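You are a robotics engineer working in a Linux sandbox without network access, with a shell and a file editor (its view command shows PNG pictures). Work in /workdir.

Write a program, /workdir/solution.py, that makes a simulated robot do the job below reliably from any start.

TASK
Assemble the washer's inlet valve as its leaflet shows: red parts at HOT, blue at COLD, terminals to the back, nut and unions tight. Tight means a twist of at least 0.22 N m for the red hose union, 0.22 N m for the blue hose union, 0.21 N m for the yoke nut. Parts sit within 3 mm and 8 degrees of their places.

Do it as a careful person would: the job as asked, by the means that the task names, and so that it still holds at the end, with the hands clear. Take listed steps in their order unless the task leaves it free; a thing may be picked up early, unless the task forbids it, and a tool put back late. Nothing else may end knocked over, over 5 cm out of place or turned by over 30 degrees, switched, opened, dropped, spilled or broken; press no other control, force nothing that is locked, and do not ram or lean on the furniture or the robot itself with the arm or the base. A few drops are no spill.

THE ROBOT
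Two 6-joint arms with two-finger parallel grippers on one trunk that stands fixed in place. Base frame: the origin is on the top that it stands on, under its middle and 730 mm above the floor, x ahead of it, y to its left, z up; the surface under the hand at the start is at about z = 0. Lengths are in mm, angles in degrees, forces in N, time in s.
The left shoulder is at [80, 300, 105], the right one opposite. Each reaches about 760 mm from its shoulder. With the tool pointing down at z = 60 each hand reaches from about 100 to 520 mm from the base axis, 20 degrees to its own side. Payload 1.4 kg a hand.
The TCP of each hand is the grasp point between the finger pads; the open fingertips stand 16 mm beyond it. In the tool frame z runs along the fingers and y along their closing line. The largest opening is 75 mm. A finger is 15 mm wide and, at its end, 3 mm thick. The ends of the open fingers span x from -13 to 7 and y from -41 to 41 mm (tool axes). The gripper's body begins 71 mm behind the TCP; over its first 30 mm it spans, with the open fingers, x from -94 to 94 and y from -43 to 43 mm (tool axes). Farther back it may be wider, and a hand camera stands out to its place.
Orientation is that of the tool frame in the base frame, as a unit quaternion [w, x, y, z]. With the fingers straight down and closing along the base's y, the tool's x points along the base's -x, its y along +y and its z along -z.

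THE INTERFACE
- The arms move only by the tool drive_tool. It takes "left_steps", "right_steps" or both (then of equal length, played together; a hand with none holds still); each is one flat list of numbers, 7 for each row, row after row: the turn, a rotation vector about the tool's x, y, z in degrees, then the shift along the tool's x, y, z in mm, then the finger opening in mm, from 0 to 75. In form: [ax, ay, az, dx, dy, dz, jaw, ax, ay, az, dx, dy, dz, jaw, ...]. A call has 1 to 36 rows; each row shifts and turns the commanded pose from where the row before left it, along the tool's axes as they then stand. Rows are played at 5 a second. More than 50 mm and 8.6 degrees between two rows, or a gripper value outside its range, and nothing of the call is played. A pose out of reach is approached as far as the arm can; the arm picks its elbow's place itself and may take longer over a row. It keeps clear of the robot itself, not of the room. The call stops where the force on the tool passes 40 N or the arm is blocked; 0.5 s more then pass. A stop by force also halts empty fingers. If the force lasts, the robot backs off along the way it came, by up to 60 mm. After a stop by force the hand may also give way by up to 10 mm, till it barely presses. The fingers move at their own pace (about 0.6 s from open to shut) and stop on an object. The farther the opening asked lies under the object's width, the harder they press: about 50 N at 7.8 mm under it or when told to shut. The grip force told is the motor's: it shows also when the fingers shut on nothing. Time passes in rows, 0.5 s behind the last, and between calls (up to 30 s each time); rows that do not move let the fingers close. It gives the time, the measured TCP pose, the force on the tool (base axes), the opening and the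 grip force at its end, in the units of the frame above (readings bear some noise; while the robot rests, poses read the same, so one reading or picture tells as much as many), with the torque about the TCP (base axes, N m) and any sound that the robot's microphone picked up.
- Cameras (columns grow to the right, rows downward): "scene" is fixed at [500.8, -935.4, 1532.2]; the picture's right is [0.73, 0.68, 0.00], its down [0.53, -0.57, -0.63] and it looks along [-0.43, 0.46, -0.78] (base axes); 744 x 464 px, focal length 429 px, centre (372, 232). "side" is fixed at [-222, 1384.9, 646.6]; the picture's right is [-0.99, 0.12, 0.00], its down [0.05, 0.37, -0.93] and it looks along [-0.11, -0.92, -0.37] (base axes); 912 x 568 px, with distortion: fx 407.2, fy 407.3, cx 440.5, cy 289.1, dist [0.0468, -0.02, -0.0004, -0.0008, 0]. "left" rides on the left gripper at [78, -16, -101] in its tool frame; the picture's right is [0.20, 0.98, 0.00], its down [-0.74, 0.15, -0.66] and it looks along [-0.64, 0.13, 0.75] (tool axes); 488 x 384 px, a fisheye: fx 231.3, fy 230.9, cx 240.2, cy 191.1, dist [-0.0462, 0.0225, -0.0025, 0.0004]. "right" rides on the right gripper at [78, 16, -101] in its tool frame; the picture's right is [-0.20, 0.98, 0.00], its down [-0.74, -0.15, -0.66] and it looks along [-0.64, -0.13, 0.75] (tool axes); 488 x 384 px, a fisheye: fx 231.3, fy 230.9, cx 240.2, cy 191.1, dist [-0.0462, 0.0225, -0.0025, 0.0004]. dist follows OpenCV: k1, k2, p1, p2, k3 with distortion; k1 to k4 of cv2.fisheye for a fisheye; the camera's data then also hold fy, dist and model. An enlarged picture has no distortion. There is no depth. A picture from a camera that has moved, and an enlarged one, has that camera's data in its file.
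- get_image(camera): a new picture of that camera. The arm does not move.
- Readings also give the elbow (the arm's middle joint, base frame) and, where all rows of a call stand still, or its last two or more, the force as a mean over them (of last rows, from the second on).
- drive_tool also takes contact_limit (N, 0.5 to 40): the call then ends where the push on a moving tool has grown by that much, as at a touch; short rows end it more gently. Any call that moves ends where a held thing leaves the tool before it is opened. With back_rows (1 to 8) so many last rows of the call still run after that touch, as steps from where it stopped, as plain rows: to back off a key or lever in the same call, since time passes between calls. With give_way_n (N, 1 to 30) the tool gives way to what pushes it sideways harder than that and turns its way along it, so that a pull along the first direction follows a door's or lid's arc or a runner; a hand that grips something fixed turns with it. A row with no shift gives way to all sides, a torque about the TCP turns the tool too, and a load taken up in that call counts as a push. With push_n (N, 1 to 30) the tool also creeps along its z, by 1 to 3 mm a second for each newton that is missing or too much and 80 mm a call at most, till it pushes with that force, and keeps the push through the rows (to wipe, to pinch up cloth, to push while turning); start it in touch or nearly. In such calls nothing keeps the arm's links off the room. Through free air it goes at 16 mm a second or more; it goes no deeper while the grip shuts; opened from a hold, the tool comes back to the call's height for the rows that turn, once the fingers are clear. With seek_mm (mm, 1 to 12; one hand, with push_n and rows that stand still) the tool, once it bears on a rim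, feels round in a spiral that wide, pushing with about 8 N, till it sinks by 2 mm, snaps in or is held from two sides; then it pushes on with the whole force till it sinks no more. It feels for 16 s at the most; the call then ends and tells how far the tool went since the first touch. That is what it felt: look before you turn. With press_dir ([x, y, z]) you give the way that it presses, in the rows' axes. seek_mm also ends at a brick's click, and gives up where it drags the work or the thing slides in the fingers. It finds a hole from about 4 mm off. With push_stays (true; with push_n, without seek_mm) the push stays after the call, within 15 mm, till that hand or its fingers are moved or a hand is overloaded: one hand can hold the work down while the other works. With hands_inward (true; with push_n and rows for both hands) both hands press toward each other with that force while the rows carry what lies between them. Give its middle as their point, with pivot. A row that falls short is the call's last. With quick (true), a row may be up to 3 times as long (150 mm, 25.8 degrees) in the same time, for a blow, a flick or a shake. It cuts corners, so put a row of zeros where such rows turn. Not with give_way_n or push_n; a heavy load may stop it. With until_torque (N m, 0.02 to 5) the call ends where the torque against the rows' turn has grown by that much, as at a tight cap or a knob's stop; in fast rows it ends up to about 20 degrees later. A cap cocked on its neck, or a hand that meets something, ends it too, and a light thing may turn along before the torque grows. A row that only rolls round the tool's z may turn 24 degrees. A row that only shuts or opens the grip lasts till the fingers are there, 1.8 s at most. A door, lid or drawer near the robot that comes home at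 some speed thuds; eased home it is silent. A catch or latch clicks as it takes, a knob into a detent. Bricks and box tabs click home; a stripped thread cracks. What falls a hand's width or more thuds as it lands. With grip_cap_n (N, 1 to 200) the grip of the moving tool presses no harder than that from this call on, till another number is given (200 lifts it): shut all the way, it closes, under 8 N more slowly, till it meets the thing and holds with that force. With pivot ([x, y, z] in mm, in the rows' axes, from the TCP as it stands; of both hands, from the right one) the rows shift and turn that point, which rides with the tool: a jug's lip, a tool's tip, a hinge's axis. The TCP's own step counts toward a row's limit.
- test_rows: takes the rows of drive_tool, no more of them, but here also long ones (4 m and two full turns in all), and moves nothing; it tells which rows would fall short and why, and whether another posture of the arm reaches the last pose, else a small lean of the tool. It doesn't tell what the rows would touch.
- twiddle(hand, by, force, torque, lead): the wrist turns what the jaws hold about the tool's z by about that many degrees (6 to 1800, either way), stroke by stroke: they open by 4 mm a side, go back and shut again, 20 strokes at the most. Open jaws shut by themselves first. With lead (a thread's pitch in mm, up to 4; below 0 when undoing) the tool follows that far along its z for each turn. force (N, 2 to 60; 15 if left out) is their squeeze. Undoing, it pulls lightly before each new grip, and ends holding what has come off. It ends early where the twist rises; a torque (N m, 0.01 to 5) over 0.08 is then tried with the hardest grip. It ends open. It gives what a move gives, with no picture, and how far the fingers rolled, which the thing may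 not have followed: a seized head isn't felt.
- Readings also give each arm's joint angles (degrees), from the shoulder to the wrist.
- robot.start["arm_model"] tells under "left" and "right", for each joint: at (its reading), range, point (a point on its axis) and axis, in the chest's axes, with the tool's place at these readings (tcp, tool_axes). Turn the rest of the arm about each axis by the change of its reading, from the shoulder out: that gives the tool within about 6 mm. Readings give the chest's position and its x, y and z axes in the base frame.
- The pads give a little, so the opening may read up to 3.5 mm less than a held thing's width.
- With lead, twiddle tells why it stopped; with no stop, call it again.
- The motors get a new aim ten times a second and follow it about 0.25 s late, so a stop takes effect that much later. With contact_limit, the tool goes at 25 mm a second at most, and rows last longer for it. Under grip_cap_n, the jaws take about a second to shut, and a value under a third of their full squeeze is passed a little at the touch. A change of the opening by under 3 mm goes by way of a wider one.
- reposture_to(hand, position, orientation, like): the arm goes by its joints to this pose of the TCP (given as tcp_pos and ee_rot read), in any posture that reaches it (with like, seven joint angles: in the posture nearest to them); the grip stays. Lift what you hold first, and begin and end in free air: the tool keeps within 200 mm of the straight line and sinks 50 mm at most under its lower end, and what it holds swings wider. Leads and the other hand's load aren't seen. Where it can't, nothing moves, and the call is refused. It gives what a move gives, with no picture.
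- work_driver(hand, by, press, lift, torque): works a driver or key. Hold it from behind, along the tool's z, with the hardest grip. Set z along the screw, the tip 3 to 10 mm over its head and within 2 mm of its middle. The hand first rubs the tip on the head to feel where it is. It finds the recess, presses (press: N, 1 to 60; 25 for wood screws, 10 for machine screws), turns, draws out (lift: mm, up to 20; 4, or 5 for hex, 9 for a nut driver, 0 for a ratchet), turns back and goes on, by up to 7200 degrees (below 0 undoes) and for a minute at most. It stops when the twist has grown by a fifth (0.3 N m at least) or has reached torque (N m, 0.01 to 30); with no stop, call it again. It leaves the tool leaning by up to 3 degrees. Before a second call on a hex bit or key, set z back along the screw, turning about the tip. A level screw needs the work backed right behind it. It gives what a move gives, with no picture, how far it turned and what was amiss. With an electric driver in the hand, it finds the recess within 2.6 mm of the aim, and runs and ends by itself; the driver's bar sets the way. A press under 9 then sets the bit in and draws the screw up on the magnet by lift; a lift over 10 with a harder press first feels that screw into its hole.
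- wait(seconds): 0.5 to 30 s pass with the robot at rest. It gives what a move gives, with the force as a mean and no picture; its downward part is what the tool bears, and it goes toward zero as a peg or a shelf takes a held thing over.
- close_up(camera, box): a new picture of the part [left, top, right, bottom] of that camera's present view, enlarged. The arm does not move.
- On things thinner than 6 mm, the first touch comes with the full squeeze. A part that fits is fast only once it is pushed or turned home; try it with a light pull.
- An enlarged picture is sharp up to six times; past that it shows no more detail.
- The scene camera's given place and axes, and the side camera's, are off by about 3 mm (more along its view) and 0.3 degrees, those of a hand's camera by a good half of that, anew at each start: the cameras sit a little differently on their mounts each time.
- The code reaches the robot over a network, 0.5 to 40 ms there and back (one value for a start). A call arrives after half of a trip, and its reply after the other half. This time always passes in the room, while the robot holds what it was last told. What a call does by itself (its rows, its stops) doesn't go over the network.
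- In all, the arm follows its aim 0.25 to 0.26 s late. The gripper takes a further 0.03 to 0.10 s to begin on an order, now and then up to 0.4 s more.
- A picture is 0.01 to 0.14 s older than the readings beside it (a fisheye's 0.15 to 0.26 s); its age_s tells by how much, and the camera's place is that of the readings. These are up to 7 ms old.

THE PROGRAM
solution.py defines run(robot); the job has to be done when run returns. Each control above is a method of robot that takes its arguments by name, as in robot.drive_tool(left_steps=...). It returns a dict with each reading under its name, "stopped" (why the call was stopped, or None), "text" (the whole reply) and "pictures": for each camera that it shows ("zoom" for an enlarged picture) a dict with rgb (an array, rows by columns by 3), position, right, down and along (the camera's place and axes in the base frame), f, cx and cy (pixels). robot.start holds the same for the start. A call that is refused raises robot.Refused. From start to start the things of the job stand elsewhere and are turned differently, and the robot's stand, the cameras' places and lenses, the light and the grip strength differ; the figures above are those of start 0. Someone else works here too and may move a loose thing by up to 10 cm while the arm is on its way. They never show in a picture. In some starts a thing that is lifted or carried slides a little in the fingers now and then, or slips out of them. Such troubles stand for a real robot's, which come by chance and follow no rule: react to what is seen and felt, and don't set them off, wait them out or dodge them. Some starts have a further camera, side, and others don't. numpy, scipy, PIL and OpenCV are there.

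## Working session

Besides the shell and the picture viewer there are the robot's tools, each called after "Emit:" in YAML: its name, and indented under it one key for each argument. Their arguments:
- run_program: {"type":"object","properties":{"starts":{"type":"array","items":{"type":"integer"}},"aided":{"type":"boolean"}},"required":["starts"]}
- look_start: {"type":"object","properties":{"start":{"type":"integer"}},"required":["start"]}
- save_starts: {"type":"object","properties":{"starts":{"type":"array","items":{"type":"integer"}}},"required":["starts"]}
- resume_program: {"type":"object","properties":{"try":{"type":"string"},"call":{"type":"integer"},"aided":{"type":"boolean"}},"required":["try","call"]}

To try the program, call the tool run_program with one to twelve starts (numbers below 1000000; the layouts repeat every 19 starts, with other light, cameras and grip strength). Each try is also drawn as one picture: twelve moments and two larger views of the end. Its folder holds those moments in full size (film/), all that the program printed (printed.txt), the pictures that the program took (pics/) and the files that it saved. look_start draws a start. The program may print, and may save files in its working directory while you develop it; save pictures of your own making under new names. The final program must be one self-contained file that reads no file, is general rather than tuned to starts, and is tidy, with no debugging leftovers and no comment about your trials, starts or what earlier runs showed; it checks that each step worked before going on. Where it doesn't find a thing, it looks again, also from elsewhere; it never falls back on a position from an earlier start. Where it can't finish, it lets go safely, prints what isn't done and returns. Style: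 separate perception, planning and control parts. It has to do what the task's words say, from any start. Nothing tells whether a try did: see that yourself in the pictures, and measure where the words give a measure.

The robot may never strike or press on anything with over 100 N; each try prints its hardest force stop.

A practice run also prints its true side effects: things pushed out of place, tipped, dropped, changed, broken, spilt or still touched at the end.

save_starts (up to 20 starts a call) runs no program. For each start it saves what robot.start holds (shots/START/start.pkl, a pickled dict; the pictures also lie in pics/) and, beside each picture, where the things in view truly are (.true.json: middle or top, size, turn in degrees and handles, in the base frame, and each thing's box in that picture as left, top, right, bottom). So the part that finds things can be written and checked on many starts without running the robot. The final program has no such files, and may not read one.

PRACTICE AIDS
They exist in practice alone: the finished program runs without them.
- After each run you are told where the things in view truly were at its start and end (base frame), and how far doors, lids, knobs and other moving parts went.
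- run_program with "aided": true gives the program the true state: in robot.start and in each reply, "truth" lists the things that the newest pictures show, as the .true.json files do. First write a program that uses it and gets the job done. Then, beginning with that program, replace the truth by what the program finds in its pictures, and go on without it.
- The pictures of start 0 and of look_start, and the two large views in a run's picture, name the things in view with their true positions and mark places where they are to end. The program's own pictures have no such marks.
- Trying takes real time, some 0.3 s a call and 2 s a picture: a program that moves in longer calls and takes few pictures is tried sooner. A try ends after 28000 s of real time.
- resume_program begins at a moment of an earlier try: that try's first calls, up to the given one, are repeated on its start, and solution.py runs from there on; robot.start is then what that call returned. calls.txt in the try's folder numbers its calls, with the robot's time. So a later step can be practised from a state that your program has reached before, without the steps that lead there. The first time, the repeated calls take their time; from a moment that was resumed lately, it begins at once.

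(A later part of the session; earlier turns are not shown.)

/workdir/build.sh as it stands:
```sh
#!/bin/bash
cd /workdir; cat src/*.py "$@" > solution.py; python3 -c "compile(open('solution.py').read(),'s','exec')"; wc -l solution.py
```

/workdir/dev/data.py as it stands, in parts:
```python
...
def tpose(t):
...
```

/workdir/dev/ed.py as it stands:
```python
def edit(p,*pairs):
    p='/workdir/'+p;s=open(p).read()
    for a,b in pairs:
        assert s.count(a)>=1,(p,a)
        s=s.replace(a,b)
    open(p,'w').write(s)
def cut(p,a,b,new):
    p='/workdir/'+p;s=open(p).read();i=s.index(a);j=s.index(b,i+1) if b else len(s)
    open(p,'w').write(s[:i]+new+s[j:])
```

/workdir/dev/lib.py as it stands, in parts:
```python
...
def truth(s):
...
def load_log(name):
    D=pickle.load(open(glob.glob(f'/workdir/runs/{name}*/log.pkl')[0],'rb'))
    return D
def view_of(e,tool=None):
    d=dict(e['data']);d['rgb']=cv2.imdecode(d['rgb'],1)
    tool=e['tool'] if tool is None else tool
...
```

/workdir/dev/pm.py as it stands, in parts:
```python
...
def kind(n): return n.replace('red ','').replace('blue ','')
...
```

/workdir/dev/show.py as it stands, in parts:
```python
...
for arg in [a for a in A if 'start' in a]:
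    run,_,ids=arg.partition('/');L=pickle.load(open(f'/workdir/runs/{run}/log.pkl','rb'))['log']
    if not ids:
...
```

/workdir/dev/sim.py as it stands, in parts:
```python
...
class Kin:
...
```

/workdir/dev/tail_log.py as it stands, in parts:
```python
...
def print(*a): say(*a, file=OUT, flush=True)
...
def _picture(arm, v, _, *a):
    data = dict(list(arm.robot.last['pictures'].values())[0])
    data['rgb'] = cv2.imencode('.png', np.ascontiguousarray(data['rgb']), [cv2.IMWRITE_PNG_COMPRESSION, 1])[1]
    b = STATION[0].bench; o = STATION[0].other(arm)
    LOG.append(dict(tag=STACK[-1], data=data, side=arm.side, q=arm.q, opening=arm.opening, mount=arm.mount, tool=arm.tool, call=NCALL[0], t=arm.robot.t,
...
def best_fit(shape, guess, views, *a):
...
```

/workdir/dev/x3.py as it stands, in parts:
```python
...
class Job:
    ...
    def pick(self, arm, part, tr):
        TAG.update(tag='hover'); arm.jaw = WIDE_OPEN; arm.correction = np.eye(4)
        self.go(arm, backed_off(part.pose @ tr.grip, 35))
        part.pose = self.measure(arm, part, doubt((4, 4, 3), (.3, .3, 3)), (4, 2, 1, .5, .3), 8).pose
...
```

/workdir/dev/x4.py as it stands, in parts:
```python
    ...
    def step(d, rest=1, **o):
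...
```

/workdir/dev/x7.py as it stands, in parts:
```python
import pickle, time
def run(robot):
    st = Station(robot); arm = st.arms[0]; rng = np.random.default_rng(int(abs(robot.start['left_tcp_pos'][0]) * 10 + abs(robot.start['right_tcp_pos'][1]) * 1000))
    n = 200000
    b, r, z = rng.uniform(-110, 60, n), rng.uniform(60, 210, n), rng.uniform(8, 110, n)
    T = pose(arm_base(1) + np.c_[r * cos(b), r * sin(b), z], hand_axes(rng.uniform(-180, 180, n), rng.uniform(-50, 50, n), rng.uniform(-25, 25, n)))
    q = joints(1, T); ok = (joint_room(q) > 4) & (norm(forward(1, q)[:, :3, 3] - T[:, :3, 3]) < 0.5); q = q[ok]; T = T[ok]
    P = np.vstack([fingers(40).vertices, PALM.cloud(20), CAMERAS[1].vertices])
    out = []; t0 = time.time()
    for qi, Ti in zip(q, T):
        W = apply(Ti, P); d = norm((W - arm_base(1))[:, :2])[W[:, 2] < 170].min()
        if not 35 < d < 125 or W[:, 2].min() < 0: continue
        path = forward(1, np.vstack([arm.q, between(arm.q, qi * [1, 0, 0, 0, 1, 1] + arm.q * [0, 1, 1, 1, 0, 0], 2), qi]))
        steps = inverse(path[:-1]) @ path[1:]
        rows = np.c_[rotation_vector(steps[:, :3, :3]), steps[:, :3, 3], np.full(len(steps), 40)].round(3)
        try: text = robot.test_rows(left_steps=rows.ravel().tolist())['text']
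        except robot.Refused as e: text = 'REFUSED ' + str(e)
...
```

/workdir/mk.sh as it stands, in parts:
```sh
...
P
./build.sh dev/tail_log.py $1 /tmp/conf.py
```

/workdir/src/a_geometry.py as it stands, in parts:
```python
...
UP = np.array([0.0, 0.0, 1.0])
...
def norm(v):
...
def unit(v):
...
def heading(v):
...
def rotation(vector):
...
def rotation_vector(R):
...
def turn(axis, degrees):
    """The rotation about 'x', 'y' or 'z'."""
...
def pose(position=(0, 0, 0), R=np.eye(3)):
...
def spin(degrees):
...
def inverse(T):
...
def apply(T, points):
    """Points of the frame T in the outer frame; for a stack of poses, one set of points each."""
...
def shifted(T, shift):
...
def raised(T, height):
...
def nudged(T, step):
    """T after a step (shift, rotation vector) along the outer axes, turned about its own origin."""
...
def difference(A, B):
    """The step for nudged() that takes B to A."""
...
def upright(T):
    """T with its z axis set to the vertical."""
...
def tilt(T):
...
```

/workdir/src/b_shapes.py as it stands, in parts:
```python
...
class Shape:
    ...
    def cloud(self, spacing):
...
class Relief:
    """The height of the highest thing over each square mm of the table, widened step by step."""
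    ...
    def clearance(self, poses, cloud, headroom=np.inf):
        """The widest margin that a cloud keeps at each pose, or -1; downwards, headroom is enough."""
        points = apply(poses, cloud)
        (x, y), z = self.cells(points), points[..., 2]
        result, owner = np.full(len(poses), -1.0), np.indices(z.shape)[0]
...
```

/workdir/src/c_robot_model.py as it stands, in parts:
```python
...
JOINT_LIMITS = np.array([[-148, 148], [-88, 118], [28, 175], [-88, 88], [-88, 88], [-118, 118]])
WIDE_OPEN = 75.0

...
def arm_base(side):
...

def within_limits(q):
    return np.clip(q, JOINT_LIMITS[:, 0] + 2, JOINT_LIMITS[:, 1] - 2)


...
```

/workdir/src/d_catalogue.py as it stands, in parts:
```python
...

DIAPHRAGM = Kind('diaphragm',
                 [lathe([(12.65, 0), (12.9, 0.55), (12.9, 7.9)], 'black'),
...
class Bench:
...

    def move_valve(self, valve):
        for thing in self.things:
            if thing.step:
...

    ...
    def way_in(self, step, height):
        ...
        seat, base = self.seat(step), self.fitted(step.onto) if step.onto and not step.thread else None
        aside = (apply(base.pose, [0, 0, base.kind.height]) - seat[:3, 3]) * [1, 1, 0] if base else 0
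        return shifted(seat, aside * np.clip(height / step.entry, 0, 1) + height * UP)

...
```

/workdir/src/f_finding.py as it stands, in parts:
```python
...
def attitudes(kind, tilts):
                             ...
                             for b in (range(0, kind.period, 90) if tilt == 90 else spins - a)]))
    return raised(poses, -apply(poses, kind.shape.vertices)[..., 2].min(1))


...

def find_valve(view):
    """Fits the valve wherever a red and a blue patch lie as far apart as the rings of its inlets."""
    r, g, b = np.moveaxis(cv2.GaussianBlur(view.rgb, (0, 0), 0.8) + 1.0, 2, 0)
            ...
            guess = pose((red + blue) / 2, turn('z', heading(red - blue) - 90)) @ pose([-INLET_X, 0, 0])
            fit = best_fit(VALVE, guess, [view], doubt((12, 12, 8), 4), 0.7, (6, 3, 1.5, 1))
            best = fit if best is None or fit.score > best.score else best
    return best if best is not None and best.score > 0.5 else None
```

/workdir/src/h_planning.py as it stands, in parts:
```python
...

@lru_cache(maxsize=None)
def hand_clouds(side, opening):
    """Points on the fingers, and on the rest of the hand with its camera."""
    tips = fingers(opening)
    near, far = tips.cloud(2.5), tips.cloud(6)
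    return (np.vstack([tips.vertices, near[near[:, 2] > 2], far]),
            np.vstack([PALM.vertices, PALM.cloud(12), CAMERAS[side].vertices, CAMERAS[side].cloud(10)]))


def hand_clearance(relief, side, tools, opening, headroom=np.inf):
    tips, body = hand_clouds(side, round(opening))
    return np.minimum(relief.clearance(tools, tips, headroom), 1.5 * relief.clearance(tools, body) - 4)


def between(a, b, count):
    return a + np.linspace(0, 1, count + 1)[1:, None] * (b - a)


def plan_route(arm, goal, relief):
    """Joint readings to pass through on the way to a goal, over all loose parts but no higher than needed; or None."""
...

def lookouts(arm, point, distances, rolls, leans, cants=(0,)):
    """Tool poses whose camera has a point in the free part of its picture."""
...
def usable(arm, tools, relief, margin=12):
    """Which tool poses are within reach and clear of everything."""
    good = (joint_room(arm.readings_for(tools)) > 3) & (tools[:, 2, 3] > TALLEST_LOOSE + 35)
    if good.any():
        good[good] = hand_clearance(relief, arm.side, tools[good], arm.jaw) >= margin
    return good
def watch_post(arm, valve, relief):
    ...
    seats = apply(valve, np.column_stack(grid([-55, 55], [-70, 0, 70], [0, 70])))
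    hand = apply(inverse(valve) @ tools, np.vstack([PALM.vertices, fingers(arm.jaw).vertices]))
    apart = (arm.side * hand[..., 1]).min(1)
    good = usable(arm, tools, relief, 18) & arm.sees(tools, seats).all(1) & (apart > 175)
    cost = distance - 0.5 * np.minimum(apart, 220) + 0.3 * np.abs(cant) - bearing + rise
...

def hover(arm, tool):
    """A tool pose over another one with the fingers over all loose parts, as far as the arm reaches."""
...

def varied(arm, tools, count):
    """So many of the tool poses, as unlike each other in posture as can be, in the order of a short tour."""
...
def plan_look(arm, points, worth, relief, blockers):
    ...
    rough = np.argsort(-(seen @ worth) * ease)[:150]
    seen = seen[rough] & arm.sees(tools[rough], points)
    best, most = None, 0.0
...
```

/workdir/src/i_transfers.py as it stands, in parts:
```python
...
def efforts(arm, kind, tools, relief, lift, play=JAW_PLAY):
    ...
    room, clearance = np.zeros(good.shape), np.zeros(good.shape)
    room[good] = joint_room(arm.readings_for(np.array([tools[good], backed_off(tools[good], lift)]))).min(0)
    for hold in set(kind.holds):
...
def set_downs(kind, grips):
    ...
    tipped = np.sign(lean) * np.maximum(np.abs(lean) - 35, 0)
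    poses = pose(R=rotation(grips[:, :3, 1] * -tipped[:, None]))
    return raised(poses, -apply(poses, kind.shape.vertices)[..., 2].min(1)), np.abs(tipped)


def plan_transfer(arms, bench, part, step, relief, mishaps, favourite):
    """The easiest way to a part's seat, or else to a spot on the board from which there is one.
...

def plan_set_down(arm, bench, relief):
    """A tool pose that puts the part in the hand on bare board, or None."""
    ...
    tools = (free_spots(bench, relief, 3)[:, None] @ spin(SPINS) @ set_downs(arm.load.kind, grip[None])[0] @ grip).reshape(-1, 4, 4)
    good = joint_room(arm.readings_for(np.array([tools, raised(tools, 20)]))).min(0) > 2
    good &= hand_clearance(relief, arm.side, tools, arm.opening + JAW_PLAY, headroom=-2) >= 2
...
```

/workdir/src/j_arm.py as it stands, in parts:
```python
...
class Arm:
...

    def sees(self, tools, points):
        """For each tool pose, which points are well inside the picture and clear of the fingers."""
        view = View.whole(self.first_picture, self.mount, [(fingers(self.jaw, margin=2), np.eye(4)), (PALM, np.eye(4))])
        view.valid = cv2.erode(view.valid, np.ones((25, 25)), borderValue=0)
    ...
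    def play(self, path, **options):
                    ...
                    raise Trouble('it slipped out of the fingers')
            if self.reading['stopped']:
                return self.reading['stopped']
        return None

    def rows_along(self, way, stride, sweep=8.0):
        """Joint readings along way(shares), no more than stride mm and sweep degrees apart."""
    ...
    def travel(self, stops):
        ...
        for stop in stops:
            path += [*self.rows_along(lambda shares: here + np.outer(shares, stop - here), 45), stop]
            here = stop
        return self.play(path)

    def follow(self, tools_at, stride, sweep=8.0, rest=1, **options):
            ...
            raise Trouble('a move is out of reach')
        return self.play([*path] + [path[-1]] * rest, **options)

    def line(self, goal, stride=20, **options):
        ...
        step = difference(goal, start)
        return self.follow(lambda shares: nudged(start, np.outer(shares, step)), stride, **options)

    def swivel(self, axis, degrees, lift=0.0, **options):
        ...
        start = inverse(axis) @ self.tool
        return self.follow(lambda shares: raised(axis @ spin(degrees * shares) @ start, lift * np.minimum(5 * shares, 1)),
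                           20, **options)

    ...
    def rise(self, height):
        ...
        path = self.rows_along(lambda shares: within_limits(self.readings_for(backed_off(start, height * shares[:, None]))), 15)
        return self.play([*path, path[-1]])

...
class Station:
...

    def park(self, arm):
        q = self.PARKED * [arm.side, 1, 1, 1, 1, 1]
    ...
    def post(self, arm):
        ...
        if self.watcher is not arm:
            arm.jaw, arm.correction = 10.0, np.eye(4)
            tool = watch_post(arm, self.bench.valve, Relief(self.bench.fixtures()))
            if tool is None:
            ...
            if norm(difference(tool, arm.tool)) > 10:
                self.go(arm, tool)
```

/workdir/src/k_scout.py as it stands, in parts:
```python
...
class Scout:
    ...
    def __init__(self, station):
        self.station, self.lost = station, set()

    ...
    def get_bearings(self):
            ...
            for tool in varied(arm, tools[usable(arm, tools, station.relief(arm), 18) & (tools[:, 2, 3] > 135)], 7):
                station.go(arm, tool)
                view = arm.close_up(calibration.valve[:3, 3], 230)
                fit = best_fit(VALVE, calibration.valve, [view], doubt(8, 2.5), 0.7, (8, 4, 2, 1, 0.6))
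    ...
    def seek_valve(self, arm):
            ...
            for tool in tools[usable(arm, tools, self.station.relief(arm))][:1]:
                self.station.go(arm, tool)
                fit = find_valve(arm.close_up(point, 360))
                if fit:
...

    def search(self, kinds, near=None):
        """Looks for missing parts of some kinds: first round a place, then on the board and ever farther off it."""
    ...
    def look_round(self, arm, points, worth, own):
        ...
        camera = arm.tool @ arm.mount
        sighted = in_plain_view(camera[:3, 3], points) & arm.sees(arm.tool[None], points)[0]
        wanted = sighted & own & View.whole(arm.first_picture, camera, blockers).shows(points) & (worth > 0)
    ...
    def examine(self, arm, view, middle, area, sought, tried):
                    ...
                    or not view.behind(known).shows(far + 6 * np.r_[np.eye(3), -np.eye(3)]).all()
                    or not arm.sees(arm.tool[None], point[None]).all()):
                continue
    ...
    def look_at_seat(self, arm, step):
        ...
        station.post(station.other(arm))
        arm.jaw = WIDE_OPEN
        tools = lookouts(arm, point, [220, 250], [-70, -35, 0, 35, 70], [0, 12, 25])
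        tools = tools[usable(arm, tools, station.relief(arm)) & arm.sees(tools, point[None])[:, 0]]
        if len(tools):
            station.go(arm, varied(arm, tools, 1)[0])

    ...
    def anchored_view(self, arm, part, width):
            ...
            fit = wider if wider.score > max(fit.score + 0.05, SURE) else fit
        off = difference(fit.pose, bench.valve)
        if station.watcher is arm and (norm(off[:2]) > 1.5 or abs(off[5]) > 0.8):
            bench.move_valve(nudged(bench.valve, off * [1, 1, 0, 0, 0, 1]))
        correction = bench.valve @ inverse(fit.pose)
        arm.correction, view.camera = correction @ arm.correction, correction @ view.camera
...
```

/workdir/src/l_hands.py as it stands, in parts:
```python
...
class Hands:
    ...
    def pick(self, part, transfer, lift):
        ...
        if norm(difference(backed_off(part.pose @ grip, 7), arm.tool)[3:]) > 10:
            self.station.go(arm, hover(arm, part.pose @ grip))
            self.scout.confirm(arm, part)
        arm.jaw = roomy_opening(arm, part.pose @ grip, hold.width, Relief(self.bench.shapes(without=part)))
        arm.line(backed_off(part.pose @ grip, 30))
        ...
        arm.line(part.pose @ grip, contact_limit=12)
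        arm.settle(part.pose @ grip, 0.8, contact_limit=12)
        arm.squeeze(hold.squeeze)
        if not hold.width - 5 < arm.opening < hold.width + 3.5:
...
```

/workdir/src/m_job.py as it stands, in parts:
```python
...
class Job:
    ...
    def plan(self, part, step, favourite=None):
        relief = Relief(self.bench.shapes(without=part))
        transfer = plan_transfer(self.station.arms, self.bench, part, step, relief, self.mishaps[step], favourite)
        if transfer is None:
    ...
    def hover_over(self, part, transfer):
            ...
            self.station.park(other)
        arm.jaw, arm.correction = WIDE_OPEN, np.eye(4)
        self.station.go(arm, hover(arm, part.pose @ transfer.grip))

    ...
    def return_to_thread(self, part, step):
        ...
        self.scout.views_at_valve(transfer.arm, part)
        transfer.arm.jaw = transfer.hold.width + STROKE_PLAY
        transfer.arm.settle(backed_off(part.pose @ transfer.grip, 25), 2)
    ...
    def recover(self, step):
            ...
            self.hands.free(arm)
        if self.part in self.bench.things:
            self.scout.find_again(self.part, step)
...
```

```bash
cd /workdir && export OMP_NUM_THREADS=1 OPENBLAS_NUM_THREADS=1; cat > /tmp/e1.py <<'E'
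import sys;sys.path.insert(0,'/workdir/dev')
from ed import *
edit('src/b_shapes.py',("""        points = apply(poses, cloud)
        (x, y), z =""","""        if len(poses) > 100:
            return np.concatenate([self.clearance(poses[i:i + 100], cloud, headroom) for i in range(0, len(poses), 100)])
        points = apply(poses, cloud)
        (x, y), z ="""))
edit('src/c_robot_model.py',("""def within_limits(q):""","""@lru_cache(maxsize=None)
def hand_outline(side):
    \"\"\"Points on the hand, and how far each has to stay from the axis of the upper arm.\"\"\"
    clouds = [np.vstack([shape.vertices, shape.cloud(30)]) for shape in (fingers(45), PALM, CAMERAS[side])]
    return np.vstack(clouds), np.repeat([72, 72, 48], [len(cloud) for cloud in clouds])


def freedom(side, q):
    \"\"\"How far postures are from the joints' limits (degrees) and from meeting the robot itself (2 mm for a degree).\"\"\"
    outline, least = hand_outline(side)
    points, joint = apply(forward(side, q), outline), joint_points(side, q)[..., None, :]
    shoulder, along = joint[..., 0, :, :], unit(joint[..., 1, :, :] - joint[..., 0, :, :])
    nearest = shoulder + along * np.clip(np.sum((points - shoulder) * along, -1, keepdims=True), 0, LINKS[0])
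    from_base = norm(np.maximum(np.abs(points - arm_base(side)) - [36, 100, 40], 0))
    gaps = np.min([norm(points - nearest) - least, from_base - 22, norm(points[..., :2]) - 72, points[..., 0] - 30], (0, -1))
    return np.minimum(joint_room(q), 2 + gaps / 2)


def within_limits(q):"""))
cut('src/h_planning.py','def between(','def lookouts(','''def between(a, b):
    """Joint readings from one posture to another, in small steps."""
    return np.linspace(a, b, int(np.abs(b - a).max() / 1.5) + 2)


def plan_route(arm, goal, opening, relief):
    """Joint readings over the start and over a goal, between which the hand clears everything; or None.

    The hand rises as it is, and takes on the new opening as it crosses over.
    """
    ends = np.array([arm.q, goal])
    tools, load = arm.tool_at(ends), np.vstack([FINGERTIP, arm.load_cloud()])
    tips = np.vstack([fingers(arm.jaw).vertices, fingers(opening).vertices, load])

    def leg(a, b, openings):
        path = arm.tool_at(between(a, b))
        room = np.min([relief.clearance(path, load), *(hand_clearance(relief, arm.side, path, width) for width in openings)], 0)
        return path, room, norm(np.diff(path[:, :3, 3], axis=0)) @ (1 + np.maximum(18 - room[1:], 0) ** 2 / 10)

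    best, least = None, np.inf
    for height in (0, *(TALLEST_LOOSE + np.array([8, 25, 45, 70, 100, 140]))):
        lifts = np.maximum(height - apply(tools, tips)[..., 2].min(1), 0)
        above = np.where(lifts[:, None] > 1, within_limits(arm.readings_for(raised(tools, lifts))), ends)
        _, rising, rise = leg(ends[0], above[0], [arm.jaw])
        path, crossing, cross = leg(*above, {arm.jaw, opening})
        _, sinking, sink = leg(above[1], ends[1], [opening])
        under_way = path[norm(path[:, None, :2, 3] - tools[:, :2, 3]).min(1) > 20]
        clear = crossing.min() >= 5 and sinking.min() >= 0 and rising[np.argmax(rising >= 0):].min() >= 0
        if clear and np.all(apply(under_way, tips)[..., 2] > TALLEST_LOOSE) and rise + cross + sink < least:
            best, least = above, rise + cross + sink
    return best


''')
edit('src/h_planning.py',("good = (joint_room(arm.readings_for(tools)) > 3)","good = (freedom(arm.side, arm.readings_for(tools)) > 3)"))
cut('src/h_planning.py','def hover(','def varied(','''def hover(arm, tool, relief):
    """A tool pose over another one with the open fingers clear of everything, as far as the arm reaches."""
    lowest = apply(tool, fingers(WIDE_OPEN).vertices)[:, 2].min()
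    distances = max(TALLEST_LOOSE + 8 - lowest, 35) + np.array([[0], [20], [45]])
    tools = arm.tool_at(within_limits(arm.readings_for(backed_off(tool, distances))))
    return tools[np.argmax(np.minimum(hand_clearance(relief, arm.side, tools, WIDE_OPEN), 8))]


''')
edit('src/i_transfers.py',
("room[good] = joint_room(arm.readings_for(np.array([tools[good], backed_off(tools[good], lift)]))).min(0)",
 "good[good] = joint_room(arm.readings_for(tools[good])) > 2\n    room[good] = np.min([freedom(arm.side, arm.readings_for(backed_off(tools[good], up))) for up in (0, lift)], 0)"),
("good = joint_room(arm.readings_for(","good = freedom(arm.side, arm.readings_for("))
edit('src/j_arm.py',
("""Tells what stopped it, if anything.\"\"\"""","""Only a move that feels its way may be stopped.\"\"\""""),
("""            if self.reading['stopped']:
                return self.reading['stopped']
        return None
""","""            if self.reading['stopped']:
                if options.keys() & {'contact_limit', 'until_torque', 'push_n'}:
                    return
                raise Trouble(self.reading['stopped'])
"""),
("        return self.play(path)","        self.play(path)"),
("        return self.play([*path] +","        self.play([*path] +"),
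("        return self.follow(lambda shares: nudged","        self.follow(lambda shares: nudged"),
("""        return self.follow(lambda shares: raised(axis @ spin(degrees * shares) @ start, lift * np.minimum(5 * shares, 1)),
                           20, **options)""","""        self.follow(lambda shares: raised(axis @ spin(degrees * shares) @ start, lift * np.minimum(5 * shares, 1)), 20, **options)"""),
("        return self.play([*path, path[-1]])","        self.play([*path, path[-1]])"),
("""            path += [*self.rows_along(lambda shares: here + np.outer(shares, stop - here), 45), stop]
            here = stop
        self.play(path)""","""            if norm(stop - here) > 0.1:
                path += [*self.rows_along(lambda shares: here + np.outer(shares, stop - here), 45), stop]
                here = stop
        self.play(path)"""))
cut('src/j_arm.py','    def go(','    def park(','''    def go(self, arm, tool, opening=None):
        """Takes a hand to a pose, and to another opening if one is given."""
        if self.watcher is arm:
            self.watcher = None
        goal, opening = arm.readings_for(tool), arm.jaw if opening is None else opening
        above = plan_route(arm, goal, opening, self.relief(arm)) if freedom(arm.side, goal) > -1 else None
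        if above is None:
            raise Trouble('there is no clear way')
        stops = [*above, goal]
        if opening != arm.jaw:
            arm.travel([stops.pop(0)])
            arm.jaw = opening
        arm.travel(stops)

''')
edit('src/j_arm.py',("""            arm.jaw, arm.correction = 10.0, np.eye(4)
""","""            arm.correction = np.eye(4)
"""),("                self.go(arm, tool)","                self.go(arm, tool, NARROW)"),
("""    def sees(self, tools, points):
        \"\"\"For each tool pose, which points are well inside the picture and clear of the fingers.\"\"\"
        view = View.whole(self.first_picture, self.mount, [(fingers(self.jaw, margin=2)""","""    def sees(self, tools, points, opening):
        \"\"\"For each tool pose, which points are well inside the picture and clear of the fingers.\"\"\"
        view = View.whole(self.first_picture, self.mount, [(fingers(opening, margin=2)"""))
edit('src/c_robot_model.py',("WIDE_OPEN = 75.0","WIDE_OPEN, NARROW = 75.0, 10.0"))
edit('src/h_planning.py',("hand_clearance(relief, arm.side, tools[good], arm.jaw) >= margin","hand_clearance(relief, arm.side, tools[good], WIDE_OPEN) >= margin"),
("fingers(arm.jaw).vertices]))\n    apart","fingers(NARROW).vertices]))\n    apart"),
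("arm.sees(tools, seats)","arm.sees(tools, seats, NARROW)"),("arm.sees(tools[rough], points)","arm.sees(tools[rough], points, NARROW)"))
edit('src/k_scout.py',("arm.jaw, arm.correction = 10.0, np.eye(4)","arm.correction = np.eye(4)"),
("""                station.go(arm, tool)
                self.look_round""","""                station.go(arm, tool, NARROW)
                self.look_round"""),
("arm.sees(arm.tool[None], points)[0]","arm.sees(arm.tool[None], points, arm.jaw)[0]"),
("arm.sees(arm.tool[None], point[None]).all()","arm.sees(arm.tool[None], point[None], arm.jaw).all()"),
("        arm.jaw = WIDE_OPEN\n",""),("arm.sees(tools, point[None])[:, 0]","arm.sees(tools, point[None], WIDE_OPEN)[:, 0]"),
("station.go(arm, varied(arm, tools, 1)[0])","station.go(arm, varied(arm, tools, 1)[0], WIDE_OPEN)"),
("""                self.station.go(arm, tool)
                fit = find_valve(arm.close_up(point, 360))""","""                self.station.go(arm, tool, WIDE_OPEN)
                fit = find_valve(arm.close_up(point, 360), self.bench.assembly() if self.bench else VALVE)"""),
("""    def search(self, kinds""","""    def find_valve_again(self):
        arm = max(self.station.arms, key=lambda arm: arm.side * self.bench.valve[1, 3])
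        self.station.park(self.station.other(arm))
        arm.correction = np.eye(4)
        self.bench.move_valve(self.seek_valve(arm).pose)
        self.valve_astray = False

    def search(self, kinds"""),
("self.station, self.lost = station, set()","self.station, self.lost, self.valve_astray = station, set(), False"),
("""        off = difference(fit.pose, bench.valve)
        if station.watcher is arm and (norm(off[:2]) > 1.5 or abs(off[5]) > 0.8):
            bench.move_valve(nudged(bench.valve, off * [1, 1, 0, 0, 0, 1]))
""","""        if fit.score < 0.28:
            self.valve_astray = True
            raise Trouble('the valve is not where it was')
        off = difference(fit.pose, bench.valve)
        if station.watcher is arm and (norm(off[:2]) > 1.5 or abs(off[5]) > 0.8):
            bench.move_valve(fit.pose)
"""))
edit('src/d_catalogue.py',("""    def move_valve(self, valve):
""","""    def move_valve(self, seen):
        valve = pose([*seen[:2, 3], VALVE_TOP], turn('z', heading(seen[:3, 0])))
"""),
("""        aside = (apply(base.pose, [0, 0, base.kind.height]) - seat[:3, 3]) * [1, 1, 0] if base else 0
        return shifted(seat, aside * np.clip(height / step.entry, 0, 1) + height * UP)""",
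"""        if base is None:
            return raised(seat, height)
        foot, top = (apply(base.pose, [[0, 0, 0], [0, 0, base.kind.height]]) - seat[:3, 3]) * [1, 1, 0]
        share = np.clip(height / step.entry, 0, 1)
        return shifted(seat, share * top + (0 if step.drop else 1 - share) * foot + height * UP)"""))
edit('src/f_finding.py',("def find_valve(view):\n    \"\"\"Fits the valve wherever","def find_valve(view, shape):\n    \"\"\"Fits the valve's shape wherever"),("best_fit(VALVE, guess, [view], doubt((12","best_fit(shape, guess, [view], doubt((12"),("best.score > 0.5 else None","best.score > 0.45 else None"))
edit('src/l_hands.py',("""            self.station.go(arm, hover(arm, part.pose @ grip))
""","""            self.station.go(arm, hover(arm, part.pose @ grip, self.station.relief(arm)))
"""),
("arm.jaw = roomy_opening(arm, part.pose @ grip, hold.width, Relief(self.bench.shapes(without=part)))","arm.let_go(roomy_opening(arm, part.pose @ grip, hold.width, Relief(self.bench.shapes(without=part))))"),
("""        arm.settle(part.pose @ grip, 0.8, contact_limit=12)
""","""        if norm(difference(part.pose @ grip, arm.tool)[:3]) > 10:
            raise Trouble('something is in the way of the fingers')
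        arm.settle(part.pose @ grip, 0.8, contact_limit=12)
"""))
edit('src/m_job.py',("""        arm.jaw, arm.correction = WIDE_OPEN, np.eye(4)
        self.station.go(arm, hover(arm, part.pose @ transfer.grip))""","""        arm.correction = np.eye(4)
        self.station.go(arm, hover(arm, part.pose @ transfer.grip, self.station.relief(arm)), WIDE_OPEN)"""),
("transfer.arm.jaw = transfer.hold.width + STROKE_PLAY","transfer.arm.let_go(transfer.hold.width + STROKE_PLAY)"),
("""        if self.part in self.bench.things:""","""        if self.scout.valve_astray:
            self.scout.find_valve_again()
        if self.part in self.bench.things:"""))
edit('dev/tail_log.py',("""    data['rgb'] = cv2.imencode('.png', np.ascontiguousarray(data['rgb']), [cv2.IMWRITE_PNG_COMPRESSION, 1])[1]
""","    del data['rgb']\n"))
edit('dev/lib.py',("""    D=pickle.load(open(glob.glob(f'/workdir/runs/{name}*/log.pkl')[0],'rb'))
""","""    d=(glob.glob(f'/workdir/runs/{name}')+glob.glob(f'/workdir/runs/{name}*'))[0];D=pickle.load(open(d+'/log.pkl','rb'))
    for e in D['log']: e['file']=f"{d}/pics/{e['call']:03d}_zoom.png"
"""),("d['rgb']=cv2.imdecode(d['rgb'],1)","d['rgb']=cv2.imdecode(d['rgb'],1) if 'rgb' in d else np.ascontiguousarray(cv2.imread(e['file'])[...,::-1])"))
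edit('dev/show.py',("L=pickle.load(open(f'/workdir/runs/{run}/log.pkl','rb'))['log']","L=load_log(run)['log']"))
E
python3 /tmp/e1.py; python3 dev/lint.py; cat dev/w9.py; python3 - <<'E'
import sys;sys.path.insert(0,'dev')
from lib import *
D=sum([pickle.load(open(f'/workdir/runs/028_start{s}/tests.pkl','rb')) for s in (4,12)],[])
q=np.array([d[0] for d in D]);hit=np.array(["would meet" in d[1] for d in D]);ok=np.array(['short: row 2' not in d[1] for d in D])
t=time.time();f=freedom(1,q[ok]);print(time.time()-t,len(hand_outline(1)[0]))
for th in (-1,2,3,4,6): print(th,(f>th).sum(),hit[ok][f>th].sum())
print(freedom(1,np.array([-84.,-27,151,54,-41,-65])),freedom(1,Station.PARKED))
for s in (0,2,5,10):
    L=load_log(f'027_start{s}')['log'];f=np.array([freedom(e['side'],e['q'])-joint_room(e['q']) for e in L]);print([(i,L[i]['tag'],L[i]['q'].round().tolist(),round(freedom(L[i]['side'],L[i]['q']),1)) for i in np.flatnonzero(f<0) if freedom(L[i]['side'],L[i]['q'])<6])
E
```

```text
undefined set()
unused ['_', 'run']
attrs []
from det import *
ims=[];lab=[]
for arg in sys.argv[1:]:
    run,i=arg.split('/');e=pickle.load(open(f'/workdir/runs/{run}/log.pkl','rb'))['log'][int(i)]
    up=VALVE_TOP-e['valve'][2,3];v=view_of(e,raised(e['tool'],up));b=Bench(raised(e['valve'],up));P=e['args'][0]
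    known=[(KN[a].shape,raised(T,up)) for a,T,st in e['things'] if tilt(T)<10 and (np.size(e['hints'])<2 or norm(T[:3,3]-np.reshape(e['hints'],(4,4))[:3,3])>1)]
    t0=time.time();f=recognise(v,P,[KN[k] for k in e['kinds']],b,known,Thing(KN[e['kinds'][0]],np.reshape(e['hints'],(4,4)),1) if np.size(e['hints'])>1 else None)
    im=overlay(v,known+[(BOARD,b.board)],1,(255,0,0))
    if f:
        im2=overlay(v,[(f.kind.shape,f.pose)]);m=(im2==(0,255,0)).all(-1);im[m]=im2[m]
    cv2.circle(im,tuple(map(int,v.project(P))),4,(255,255,0));ims.append(im);lab.append(f'{arg[4:]} {time.time()-t0:.0f}s '+(f'{f.kind.name} {f.trust:.2f} z{f.pose[2,3]:.0f} t{tilt(f.pose):.0f}' if f else ''))
mont(ims,4,size=430,labels=lab)
0.17934536933898926 227
-1 1421 8
2 1171 0
3 1101 0
4 1025 0
6 841 0
-18.394279373977426 18.0
[]
[(np.int64(143), 'confirm', [-70.0, -0.0, 113.0, 49.0, -12.0, -37.0], np.float64(-2.3)), (np.int64(147), 'confirm', [-68.0, -18.0, 128.0, 51.0, -11.0, -36.0], np.float64(-4.9)), (np.int64(148), 'examine', [-68.0, -18.0, 128.0, 51.0, -11.0, -36.0], np.float64(-4.9)), (np.int64(149), 'examine', [-68.0, -18.0, 128.0, 51.0, -11.0, -36.0], np.float64(-4.9)), (np.int64(150), 'pick', [-68.0, -15.0, 136.0, 41.0, -12.0, -35.0], np.float64(-2.8)), (np.int64(151), 'check_load', [-67.0, -16.0, 133.0, 44.0, -11.0, -34.0], np.float64(-2.2)), (np.int64(181), 'confirm', [-83.0, 20.0, 92.0, 50.0, -12.0, 86.0], np.float64(-5.2))]
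[(np.int64(211), 'pick', [-13.0, -16.0, 136.0, 52.0, 1.0, 3.0], np.float64(3.9)), (np.int64(212), 'check_load', [-12.0, -17.0, 133.0, 56.0, 1.0, 3.0], np.float64(5.6))]
[(np.int64(114), 'confirm', [-62.0, -30.0, 135.0, 63.0, -13.0, -41.0], np.float64(-11.5))]
```

```bash
cd /workdir && export OMP_NUM_THREADS=1 OPENBLAS_NUM_THREADS=1; cat > /tmp/e2.py <<'E'
import sys;sys.path.insert(0,'/workdir/dev')
from ed import *
cut('src/i_transfers.py','def plan_transfer(','def plan_set_down(','''class TransferPlanner:
    """Finds the easiest way to a part's seat, or else to a spot on the board from which there is one.

    The favourite arm is preferred, and after each mishap other grips are.
    """

    def __init__(self, arms, bench, part, step, mishaps, favourite):
        self.arms, self.bench, self.part, self.kind, self.seat = arms, bench, part, part.kind, bench.seat(step)
        self.relief, self.mishaps, self.favourite = Relief(bench.shapes(without=part)), mishaps, favourite
        self.alike = spin(SPINS[SPINS % self.kind.period == 0])
        self.picks = {arm: self.pick_efforts(arm, part.pose) for arm in arms}
        self.seatings = {arm: seating(arm, step, self.seat, self.relief) for arm in arms}
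        self.set_down, tipped = set_downs(self.kind, self.kind.grips)
        self.toppling = 4 + (tipped / self.kind.tipping) ** 2 * 30 + 20 * (tipped > 0.8 * self.kind.tipping)
        self.toppling[tipped > max(tilt(part.pose) - 30, 0)] = np.inf

    def best(self):
        """The transfer to begin with, or None."""
        options = []
        for ways, good_enough in ((self.seating, 10), (self.standing_up, 50), (self.moving_over, np.inf)):
            options += ways()
            if min(cost for cost, _ in options) < good_enough:
                return min(options, key=lambda option: option[0] - 5 * (option[1].arm is self.favourite))[1]
        return None

    def pick_efforts(self, arm, place):
        return efforts(arm, self.kind, place @ self.alike @ self.kind.grips[:, None], self.relief, 40)

    def option(self, arm, costs, goals, final):
        """The cost and the transfer of the best grip, given each grip's cost after the pick and its goal."""
        whim = np.random.default_rng([self.mishaps, self.arms.index(arm)]).random(len(costs))
        costs = costs + self.picks[arm].min(1) + 2 * self.mishaps * whim
        i = np.argmin(costs)
        spun = self.alike[self.picks[arm][i].argmin()]
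        return costs[i], Transfer(arm, self.kind.holds[i], spun @ self.kind.grips[i], goals[i] @ inverse(spun), final,
                                  self.seatings[arm][2][i])

    def seating(self):
        return [self.option(arm, costs, self.seat @ spin(spins), True) for arm, (costs, spins, _) in self.seatings.items()]

    def standing_up(self):
        for spot in free_spots(self.bench, self.relief, 2):
            stands = spot @ spin(SPINS)
            onward = np.min([efforts(arm, self.kind, stands @ self.kind.grips[:, None], self.relief, 40) + costs[:, None]
                             for arm, (costs, _, _) in self.seatings.items()], (0, 1))
            onward = np.tile(onward.reshape(len(self.alike), -1).min(0), len(self.alike))
            yield from self.by_way_of(lambda arm: stands @ self.set_down[:, None], self.toppling[:, None] + onward)

    def moving_over(self):
        """Laying the part down as it lies now, at a spot and in a heading where it is easier to stand up."""
        lying = grounded(self.kind, pose(R=self.part.pose[:3, :3]))
        places = free_spots(self.bench, self.relief, 1) @ spin(SPINS[::2]) @ lying
        onward = np.array([min((self.pick_efforts(arm, place).min(1) + np.minimum(self.toppling + 12, costs)).min()
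                               for arm, (costs, _, _) in self.seatings.items()) for place in places])
        return self.by_way_of(lambda arm: places @ self.alike[self.picks[arm].argmin(1), None], onward + 10)

    def by_way_of(self, goals_for, onward):
        """Each arm's best option among some goals for each grip, given the costs onward from them."""
        for arm in self.arms:
            goals = goals_for(arm)
            costs = efforts(arm, self.kind, goals @ self.kind.grips[:, None], self.relief, 20) + onward
            yield self.option(arm, costs.min(1), goals[np.arange(len(goals)), costs.argmin(1)], False)


''')
edit('src/i_transfers.py',("""    poses = pose(R=rotation(grips[:, :3, 1] * -tipped[:, None]))
    return raised(poses, -apply(poses, kind.shape.vertices)[..., 2].min(1)), np.abs(tipped)""","""    return grounded(kind, pose(R=rotation(grips[:, :3, 1] * -tipped[:, None]))), np.abs(tipped)"""))
edit('src/f_finding.py',("    return raised(poses, -apply(poses, kind.shape.vertices)[..., 2].min(1))","    return grounded(kind, poses)"))
edit('src/d_catalogue.py',("DIAPHRAGM = Kind(",'''def grounded(kind, poses):
    """Poses of a part, each moved to have its lowest point at height 0."""
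    return raised(poses, -apply(poses, kind.shape.vertices)[..., 2].min(-1))


DIAPHRAGM = Kind('''))
edit('src/m_job.py',("""        relief = Relief(self.bench.shapes(without=part))
        transfer = plan_transfer(self.station.arms, self.bench, part, step, relief, self.mishaps[step], favourite)""","""        transfer = TransferPlanner(self.station.arms, self.bench, part, step, self.mishaps[step], favourite).best()"""))
E
python3 /tmp/e2.py; cat > dev/feas.py <<'E'
# offline planning check: every part of some layouts, lying ones in many headings
from lib import *
from sim import Kin
from data import tpose
KN={k.name:k for k in KINDS}
def bench_of(s):
    tr=truth(s);y=[t for t in tr if t['name']=='coil yoke'][0]['centre']
    b=Bench(pose([y[0]+140,y[1]-75.5,48.]));odd=[]
    for t in tr:
        if t['name'] in KN:
            k=KN[t['name']]
            if t['tilt']>5:
                T=grounded(k,pose(R=turn('x',t['tilt'])));T=shifted(T,(np.array(t['centre'])-apply(T,k.shape.middle))*[1,1,0])
            else: T=tpose(t) if k is not YOKE else pose([*t['centre'][:2],20.],turn('z',t['yaw']+90))
            b.things.append(Thing(k,T,.8))
    return b
def chain(st,b,part,step):
    out=[];T0=part.pose
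    for _ in range(4):
        P=TransferPlanner(st.arms,b,part,step,0,None);tr=P.best()
        if tr is None: out.append('NONE');break
        end=tr.goal
        out.append(f"{tr.arm.name[0]}{180-tilt(part.pose@tr.grip):.0f}>{180-tilt(end@tr.grip):.0f}"+('F' if tr.final else f't{tilt(end):.0f}'))
        if tr.final: break
        part.pose=end if tilt(end)>part.kind.tipping+15 else pose([*end[:2,3],12],upright(end)[:3,:3])
    part.pose=T0;return ' '.join(out)
if __name__=='__main__':
  for s in map(int,sys.argv[2:]):
    st=Station(Kin(s));b=st.bench=bench_of(s);t0=time.time()
    for step in STEPS:
        c=b.candidates(step.kind)
        if not c:
            part=Thing(step.kind,b.seat(step),1);b.things.append(part)
        else:
            part=min(c,key=lambda p:-p.middle[1]*step.seat[1,3])
            if tilt(part.pose)>5:
                T0=part.pose;m=part.middle;r=[]
                for a in range(0,360,int(sys.argv[1])):
                    T=pose(m)@spin(a)@pose(-m)@T0;part.pose=T
                    if tilt(T)>80 or apply(T,part.kind.cloud)[:,2].min()>-1 and (apply(T,part.kind.cloud)[:,2]>=b.ground.height(apply(T,part.kind.cloud))-3).all(): r.append(chain(st,b,part,step))
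                print(s,step.name,m.round(),round(tilt(T0)),r,flush=True)
            else:
                r=chain(st,b,part,step)
                if ' ' in r or 'NONE' in r: print(s,step.name,part.middle.round(),r,flush=True)
        part.pose,part.step=b.seat(step),step
E
cd dev; (timeout 550 python3 feas.py 60 7 3 0 1 2 4 5 6 8 > /tmp/f1.txt 2>&1 &  timeout 550 python3 feas.py 60 15 9 10 11 12 13 14 16 17 18 > /tmp/f2.txt 2>&1; wait); cat /tmp/f1.txt /tmp/f2.txt
```

```text
7 plunger guide at HOT [169. 201.  14.] 98 ['r43>35t20 l25>25F', 'r33>35t30 l25>25F', 'l28>35t35 l20>20F', 'l36>35t30 l20>20F', 'r22>22t98 l43>35t20 l20>20F', 'l36>35t30 l20>20F']
7 hose union at COLD [134. 347.  14.] 113 ['NONE', 'NONE', 'NONE', 'NONE', 'NONE', 'l30>30t113 l43>35t35 r15>15F']
3 plunger guide at HOT [175.  30.  14.] 98 ['r43>35t20 r20>20F', 'r33>35t30 r20>20F', 'l33>35t30 r20>20F', 'l38>35t25 r20>20F', 'r28>35t35 r20>20F', 'l7>7t98 r43>35t20 r20>20F']
3 coil at COLD [188. 213.  22.] 19 []
3 hose union at COLD [195. 126.  28.] 26 []
0 diaphragm at COLD [ 204. -210.   14.] 44 []
0 coil at HOT [ 423. -367.   29.] r10>10t0 l20>20F
0 coil at COLD [401. 397.  29.] l10>10t0 r25>25F
0 hose union at COLD [195. 231.  28.] 26 []
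1 coil at HOT [ 566. -268.   22.] 20 []
1 hose union at HOT [ 389. -214.   34.] r5>5t0 l10>10F
2 coil at HOT [185.  11.  17.] r0>0t0 l20>20F
2 yoke nut [ 204. -130.   12.] 54 []
4 coil at HOT [ 189. -215.   17.] r20>20t0 r20>20F
4 coil at COLD [439. 328.  29.] l10>10t0 r25>25F
5 coil at HOT [ 521. -253.   17.] r15>15t0 l20>20F
6 diaphragm at HOT [205. 246.  15.] 46 []
6 coil at COLD [559. 250.  21.] 16 []
8 coil at COLD [181.  60.  23.] 21 []
15 diaphragm at HOT [204. 126.  14.] 42 []
15 plunger guide at HOT [591. 304.  14.] 98 ['l19>19t98 r43>35t20 l20>20F', 'l39>39t98 r43>35t20 l20>20F', 'l22>22t98 r43>35t20 l20>20F', 'l36>35t30 l20>20F', 'l38>35t25 l20>20F', 'l36>35t30 l20>20F']
15 coil at HOT [ 406. -179.   29.] r5>5t0 l20>20F
15 coil at COLD [480. 181.  29.] l15>15t0 r25>25F
15 strainer at HOT [176. 324.   9.] 90 ['l25>25t90 l40>35t15 l15>15F', 'l18>18t90 l45>45F', 'l21>21t90 r45>45F', 'l21>21t90 r45>45F', 'l21>21t90 r45>45F', 'l21>21t90 r45>45F']
15 hose union at COLD [195. 262.  28.] 26 []
9 plunger guide at HOT [595. 300.  14.] 98 ['l22>22t98 r43>35t20 l20>20F', 'l39>39t98 r43>35t20 l20>20F', 'l22>22t98 r43>35t20 l20>20F', 'l41>35t25 l20>20F', 'l38>35t25 l20>20F', 'l41>35t25 l20>20F']
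9 coil at HOT [191.  44.  22.] 18 []
9 coil at COLD [253. 366.  29.] l5>5t0 r25>25F
9 hose union at COLD [194. 233.  28.] 23 []
10 diaphragm at HOT [517. 352.  11.] 121 ['l11>11t121 l46>35t40 r15>15F', 'l14>14t121 r46>35t40 r15>15F', 'l14>14t121 r46>35t40 r15>15F', 'l1>1t121 l46>35t40 r15>15F', 'l43>35t45 r15>15F', 'l11>11t121 l46>35t40 r15>15F']
10 coil at HOT [ 266. -349.   29.] r0>0t0 l20>20F
11 diaphragm at HOT [566. 356.  11.] 123 ['NONE', 'l22>22t123 r43>35t45 l15>15F', 'l22>22t123 r43>35t45 l15>15F', 'NONE', 'l19>19t123 l43>35t45 l15>15F', 'l23>23t123 l43>35t45 l15>15F']
11 coil at HOT [ 341. -330.   29.] r5>5t0 l20>20F
12 coil at COLD [316. 404.  29.] l10>10t0 r25>25F
13 coil at HOT [ 568. -382.   22.] 20 []
13 coil at COLD [390. 299.  29.] l5>5t0 r25>25F
13 yoke nut [ 204. -234.   13.] 57 []
14 coil at HOT [219.  11.  29.] r5>5t0 l20>20F
14 coil at COLD [365. 407.  29.] l5>5t0 l25>25F
14 hose union at COLD [193. 279.  28.] 23 []
17 coil at COLD [198. -11.  21.] 16 []
18 diaphragm at COLD [ 202. -357.   14.] 36 []
18 coil at COLD [327. 299.  29.] l0>0t0 r25>25F
```

```bash
cd /workdir/dev && export OMP_NUM_THREADS=1 OPENBLAS_NUM_THREADS=1; cat > w16.py <<'E'
from feas import *
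def from_log(name,i=-1):
    e=load_log(name)['log'][i];b=Bench(e['valve']);b.board=e['board']
    for n,T,s in e['things']:
        t=Thing(KN[n],T,.7);t.step=None if s is None else STEPS[s];b.things.append(t)
    return b
if __name__=='__main__':
  for name,s in (('027_start7',7),('027_start15',15)):
    b=from_log(name,100);st=Station(Kin(s));st.bench=b
    for p in b.things:
        if tilt(p.pose)>8:
            step=[x for x in STEPS if x.kind is p.kind][0]
            print(s,p.kind.name,p.middle.round(),round(tilt(p.pose)),'axis heading',round(heading(p.pose[:3,2])),chain(st,b,p,step))
            if s==7 and 'union' in p.kind.name:
                arm=st.arms[0];rel=Relief(b.shapes(without=p));tools=(p.pose@spin(SPINS)@p.kind.grips[:,None]).reshape(-1,4,4)
                tools=tools[(180-tilt(tools)<60)&(np.abs(tools[:,2,1])<.5)];q=arm.readings_for(tools);ok=joint_room(q)>2;tools,q=tools[ok],q[ok]
                c=hand_clearance(rel,1,tools,43,-.5);f=freedom(1,q);f2=freedom(1,arm.readings_for(backed_off(tools,40)))
                for i in np.argsort(-np.minimum(f,f2)+100*(c<1))[:12]: print('   ',q[i].round(),round(180-tilt(tools[i])),c[i],f[i].round(1),f2[i].round(1),joint_room(q[i]).round())
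E
python3 w16.py; ls ../runs | grep "start11\|start9$\|start8$"
```

```text
7 plunger guide [156. 203.  13.] 97 axis heading 168 r18>18t97 l47>35t15 l15>15F
7 yoke nut [467. 139.  24.] 59 axis heading 1 l6>35t25 l25>25F
7 blue hose union [119. 348.  15.] 112 axis heading -121 NONE
    [ 38.   7. 133.  73. -12. -43.] 35 3.5 -6.7 1.0 15.0
    [ 35.   3. 135.  72. -13. -45.] 33 12.0 -6.8 1.3 16.0
    [ 32.  -0. 137.  71. -16. -47.] 31 12.0 -6.9 0.9 17.0
    [ 28.  -4. 138.  71. -18. -49.] 30 12.0 -7.0 0.3 17.0
    [ 55.  15. 131.  73.   9.   8.] 39 3.5 -7.0 -5.1 15.0
    [ 24.  -7. 140.  70. -20. -52.] 30 12.0 -7.0 -0.5 18.0
    [ 20. -10. 142.  70. -22. -55.] 30 12.0 -7.1 -1.4 18.0
    [ 46.   6. 134.  71.  -4. -25.] 31 8.0 -7.4 -0.4 17.0
    [ 44.   1. 136.  70.  -6. -26.] 27 8.0 -7.4 -0.2 18.0
    [ 41.  -4. 138.  68.  -7. -28.] 23 3.5 -7.4 -1.0 20.0
    [ 52.  15. 131.  73.   3.  -7.] 38 3.5 -7.5 -4.8 15.0
    [ 15. -13. 143.  70. -25. -59.] 31 8.0 -8.2 -2.8 18.0
15 blue hose union [185. 264.  26.] 26 axis heading -177 r34>45F
15 diaphragm [196. 130.  15.] 42 axis heading -178 l12>30F
15 plunger guide [579. 313.  11.] 98 axis heading 10 l22>22t98 r39>35t25 l15>15F
15 strainer [161. 331.  11.] 95 axis heading -3 NONE
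002_start8
007_start8
022_start11
022_start8
022_start9
027_start8
```

```bash
cd /workdir/dev && export OMP_NUM_THREADS=1 OPENBLAS_NUM_THREADS=1; cat > w17.py <<'E'
from w16 import *
out={}
for name,s,nm in (('027_start7',7,'blue hose union'),('027_start15',15,'strainer'),('027_start7',7,'plunger guide')):
    b=from_log(name,100);st=Station(Kin(s));st.bench=b;L=load_log(name)['log']
    p=[p for p in b.things if tilt(p.pose)>8 and p.kind.name==nm][0];arm=st.arms[0]
    e=min((e for e in L if e['side']==1),key=lambda e:norm(e['tool'][:3,3]-p.middle));print(e['q'].round(),e['tool'][:3,3].round(),difference(e['tool'],forward(1,e['q'])))
    arm.correction=e['tool']@inverse(arm.tool_at(e['q']))
    rel=Relief(b.shapes(without=p));tools=(p.pose@spin(SPINS)@p.kind.grips[:,None]).reshape(-1,4,4)
    tools=tools[(180-tilt(tools)<50)&(np.abs(tools[:,2,1])<.5)];q=arm.readings_for(tools);ok=joint_room(q)>2;tools,q=tools[ok],q[ok]
    w=p.kind.holds[0].width+7;c=hand_clearance(rel,1,tools,w,-.5);tools,q,c=tools[c>.5],q[c>.5],c[c>.5];f=freedom(1,q);q2=arm.readings_for(backed_off(tools,40));f2=freedom(1,q2)
    o=np.argsort(-np.minimum(f,f2));print(nm,len(o))
    for i in o[:8]: print('   ',q[i].round(),round(180-tilt(tools[i])),c[i],f[i].round(1),f2[i].round(1),joint_room(q[i]).round())
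    out[nm]=[(q[i].round(2).tolist(),q2[i].round(2).tolist(),w,float(f[i].round(1)),float(f2[i].round(1))) for i in o[:50]]
open('/workdir/dev/x8.py','w').write('CASES='+repr(out)+'''
def run(robot):
    st = Station(robot); arm = st.arms[0]
    for nm, cases in CASES.items():
        print(nm)
        for q, q2, w, f, f2 in cases:
            q, q2 = np.array(q), np.array(q2); res = []
            for inward in (0, 4, 8, 12):
                T = forward(1, q); T = shifted(T, inward * unit(arm_base(1) + [0, 0, 40] - T[:3, 3]))
                path = np.concatenate([forward(1, np.linspace(arm.q, q2, 8)), T[None]]); steps = inverse(path[:-1]) @ path[1:]
                r = robot.test_rows(left_steps=np.c_[rotation_vector(steps[:, :3, :3]), steps[:, :3, 3], np.full(len(steps), w + 6)].round(3).ravel().tolist())
                res.append('ok' if 'every row' in r['text'] else r['text'][28:38])
            if res[0] == 'ok': print('  ', q.round(), f, f2, res)
    print({k: v for k, v in r.items() if k != 'pictures'})
''')
E
python3 w17.py; cd ..; ./build.sh dev/x8.py
```

```text
[-84. -29. 149.  56. -39. -62.] [146. 193.  33.] [-3.43 13.93 -3.41  1.71  1.63  4.27]
blue hose union 14
    [ 32.   8. 132.  73.  -9. -44.] 35 3.5 1.0 3.5 15.0
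    [ 29.   5. 134.  72. -11. -46.] 33 12.0 1.0 3.8 16.0
    [ 25.   1. 136.  71. -13. -48.] 31 12.0 0.9 3.5 17.0
    [ 39.   8. 133.  71.  -1. -26.] 31 8.0 0.5 1.6 17.0
    [ 35.  -2. 137.  68.  -4. -29.] 23 3.5 0.5 0.7 20.0
    [ 37.   3. 135.  69.  -3. -28.] 27 8.0 0.5 1.5 19.0
    [ 22.  -3. 137.  70. -15. -50.] 30 12.0 -0.6 2.9 18.0
    [ 45.  16. 130.  72.   6.  -8.] 38 3.5 -2.1 -2.4 16.0
[  4. -15. 118.  85.   0.  23.] [182. 326. 132.] [-8.06  1.78  1.41 -1.2   1.94 -1.44]
strainer 1
    [  3.  13. 128.  67.  -7.   2.] 30 3.5 4.9 3.6 21.0
[-80. -17. 144.  57. -37. -55.] [149. 191.  30.] [-4.3  13.84 -1.95  1.69  1.39  4.54]
plunger guide 22
    [-36.   2. 131.  62.   6. -19.] 18 18.0 14.7 15.4 26.0
    [-46.   4. 129.  65.  -6. -35.] 20 18.0 18.4 13.7 23.0
    [-35.   7. 128.  65.   8. -17.] 23 14.0 15.9 13.5 23.0
    [-37.  -3. 134.  60.   5. -21.] 13 18.0 13.4 14.9 28.0
    [-49.  -1. 132.  62.  -8. -36.] 18 18.0 14.4 12.7 26.0
    [-39.  -8. 137.  57.   3. -22.] 8 14.0 11.9 14.3 31.0
    [-44.   8. 127.  67.  -4. -33.] 24 14.0 18.6 11.7 21.0
    [-34.  13. 125.  68.   9. -16.] 28 14.0 17.0 11.0 20.0
2102 solution.py
```

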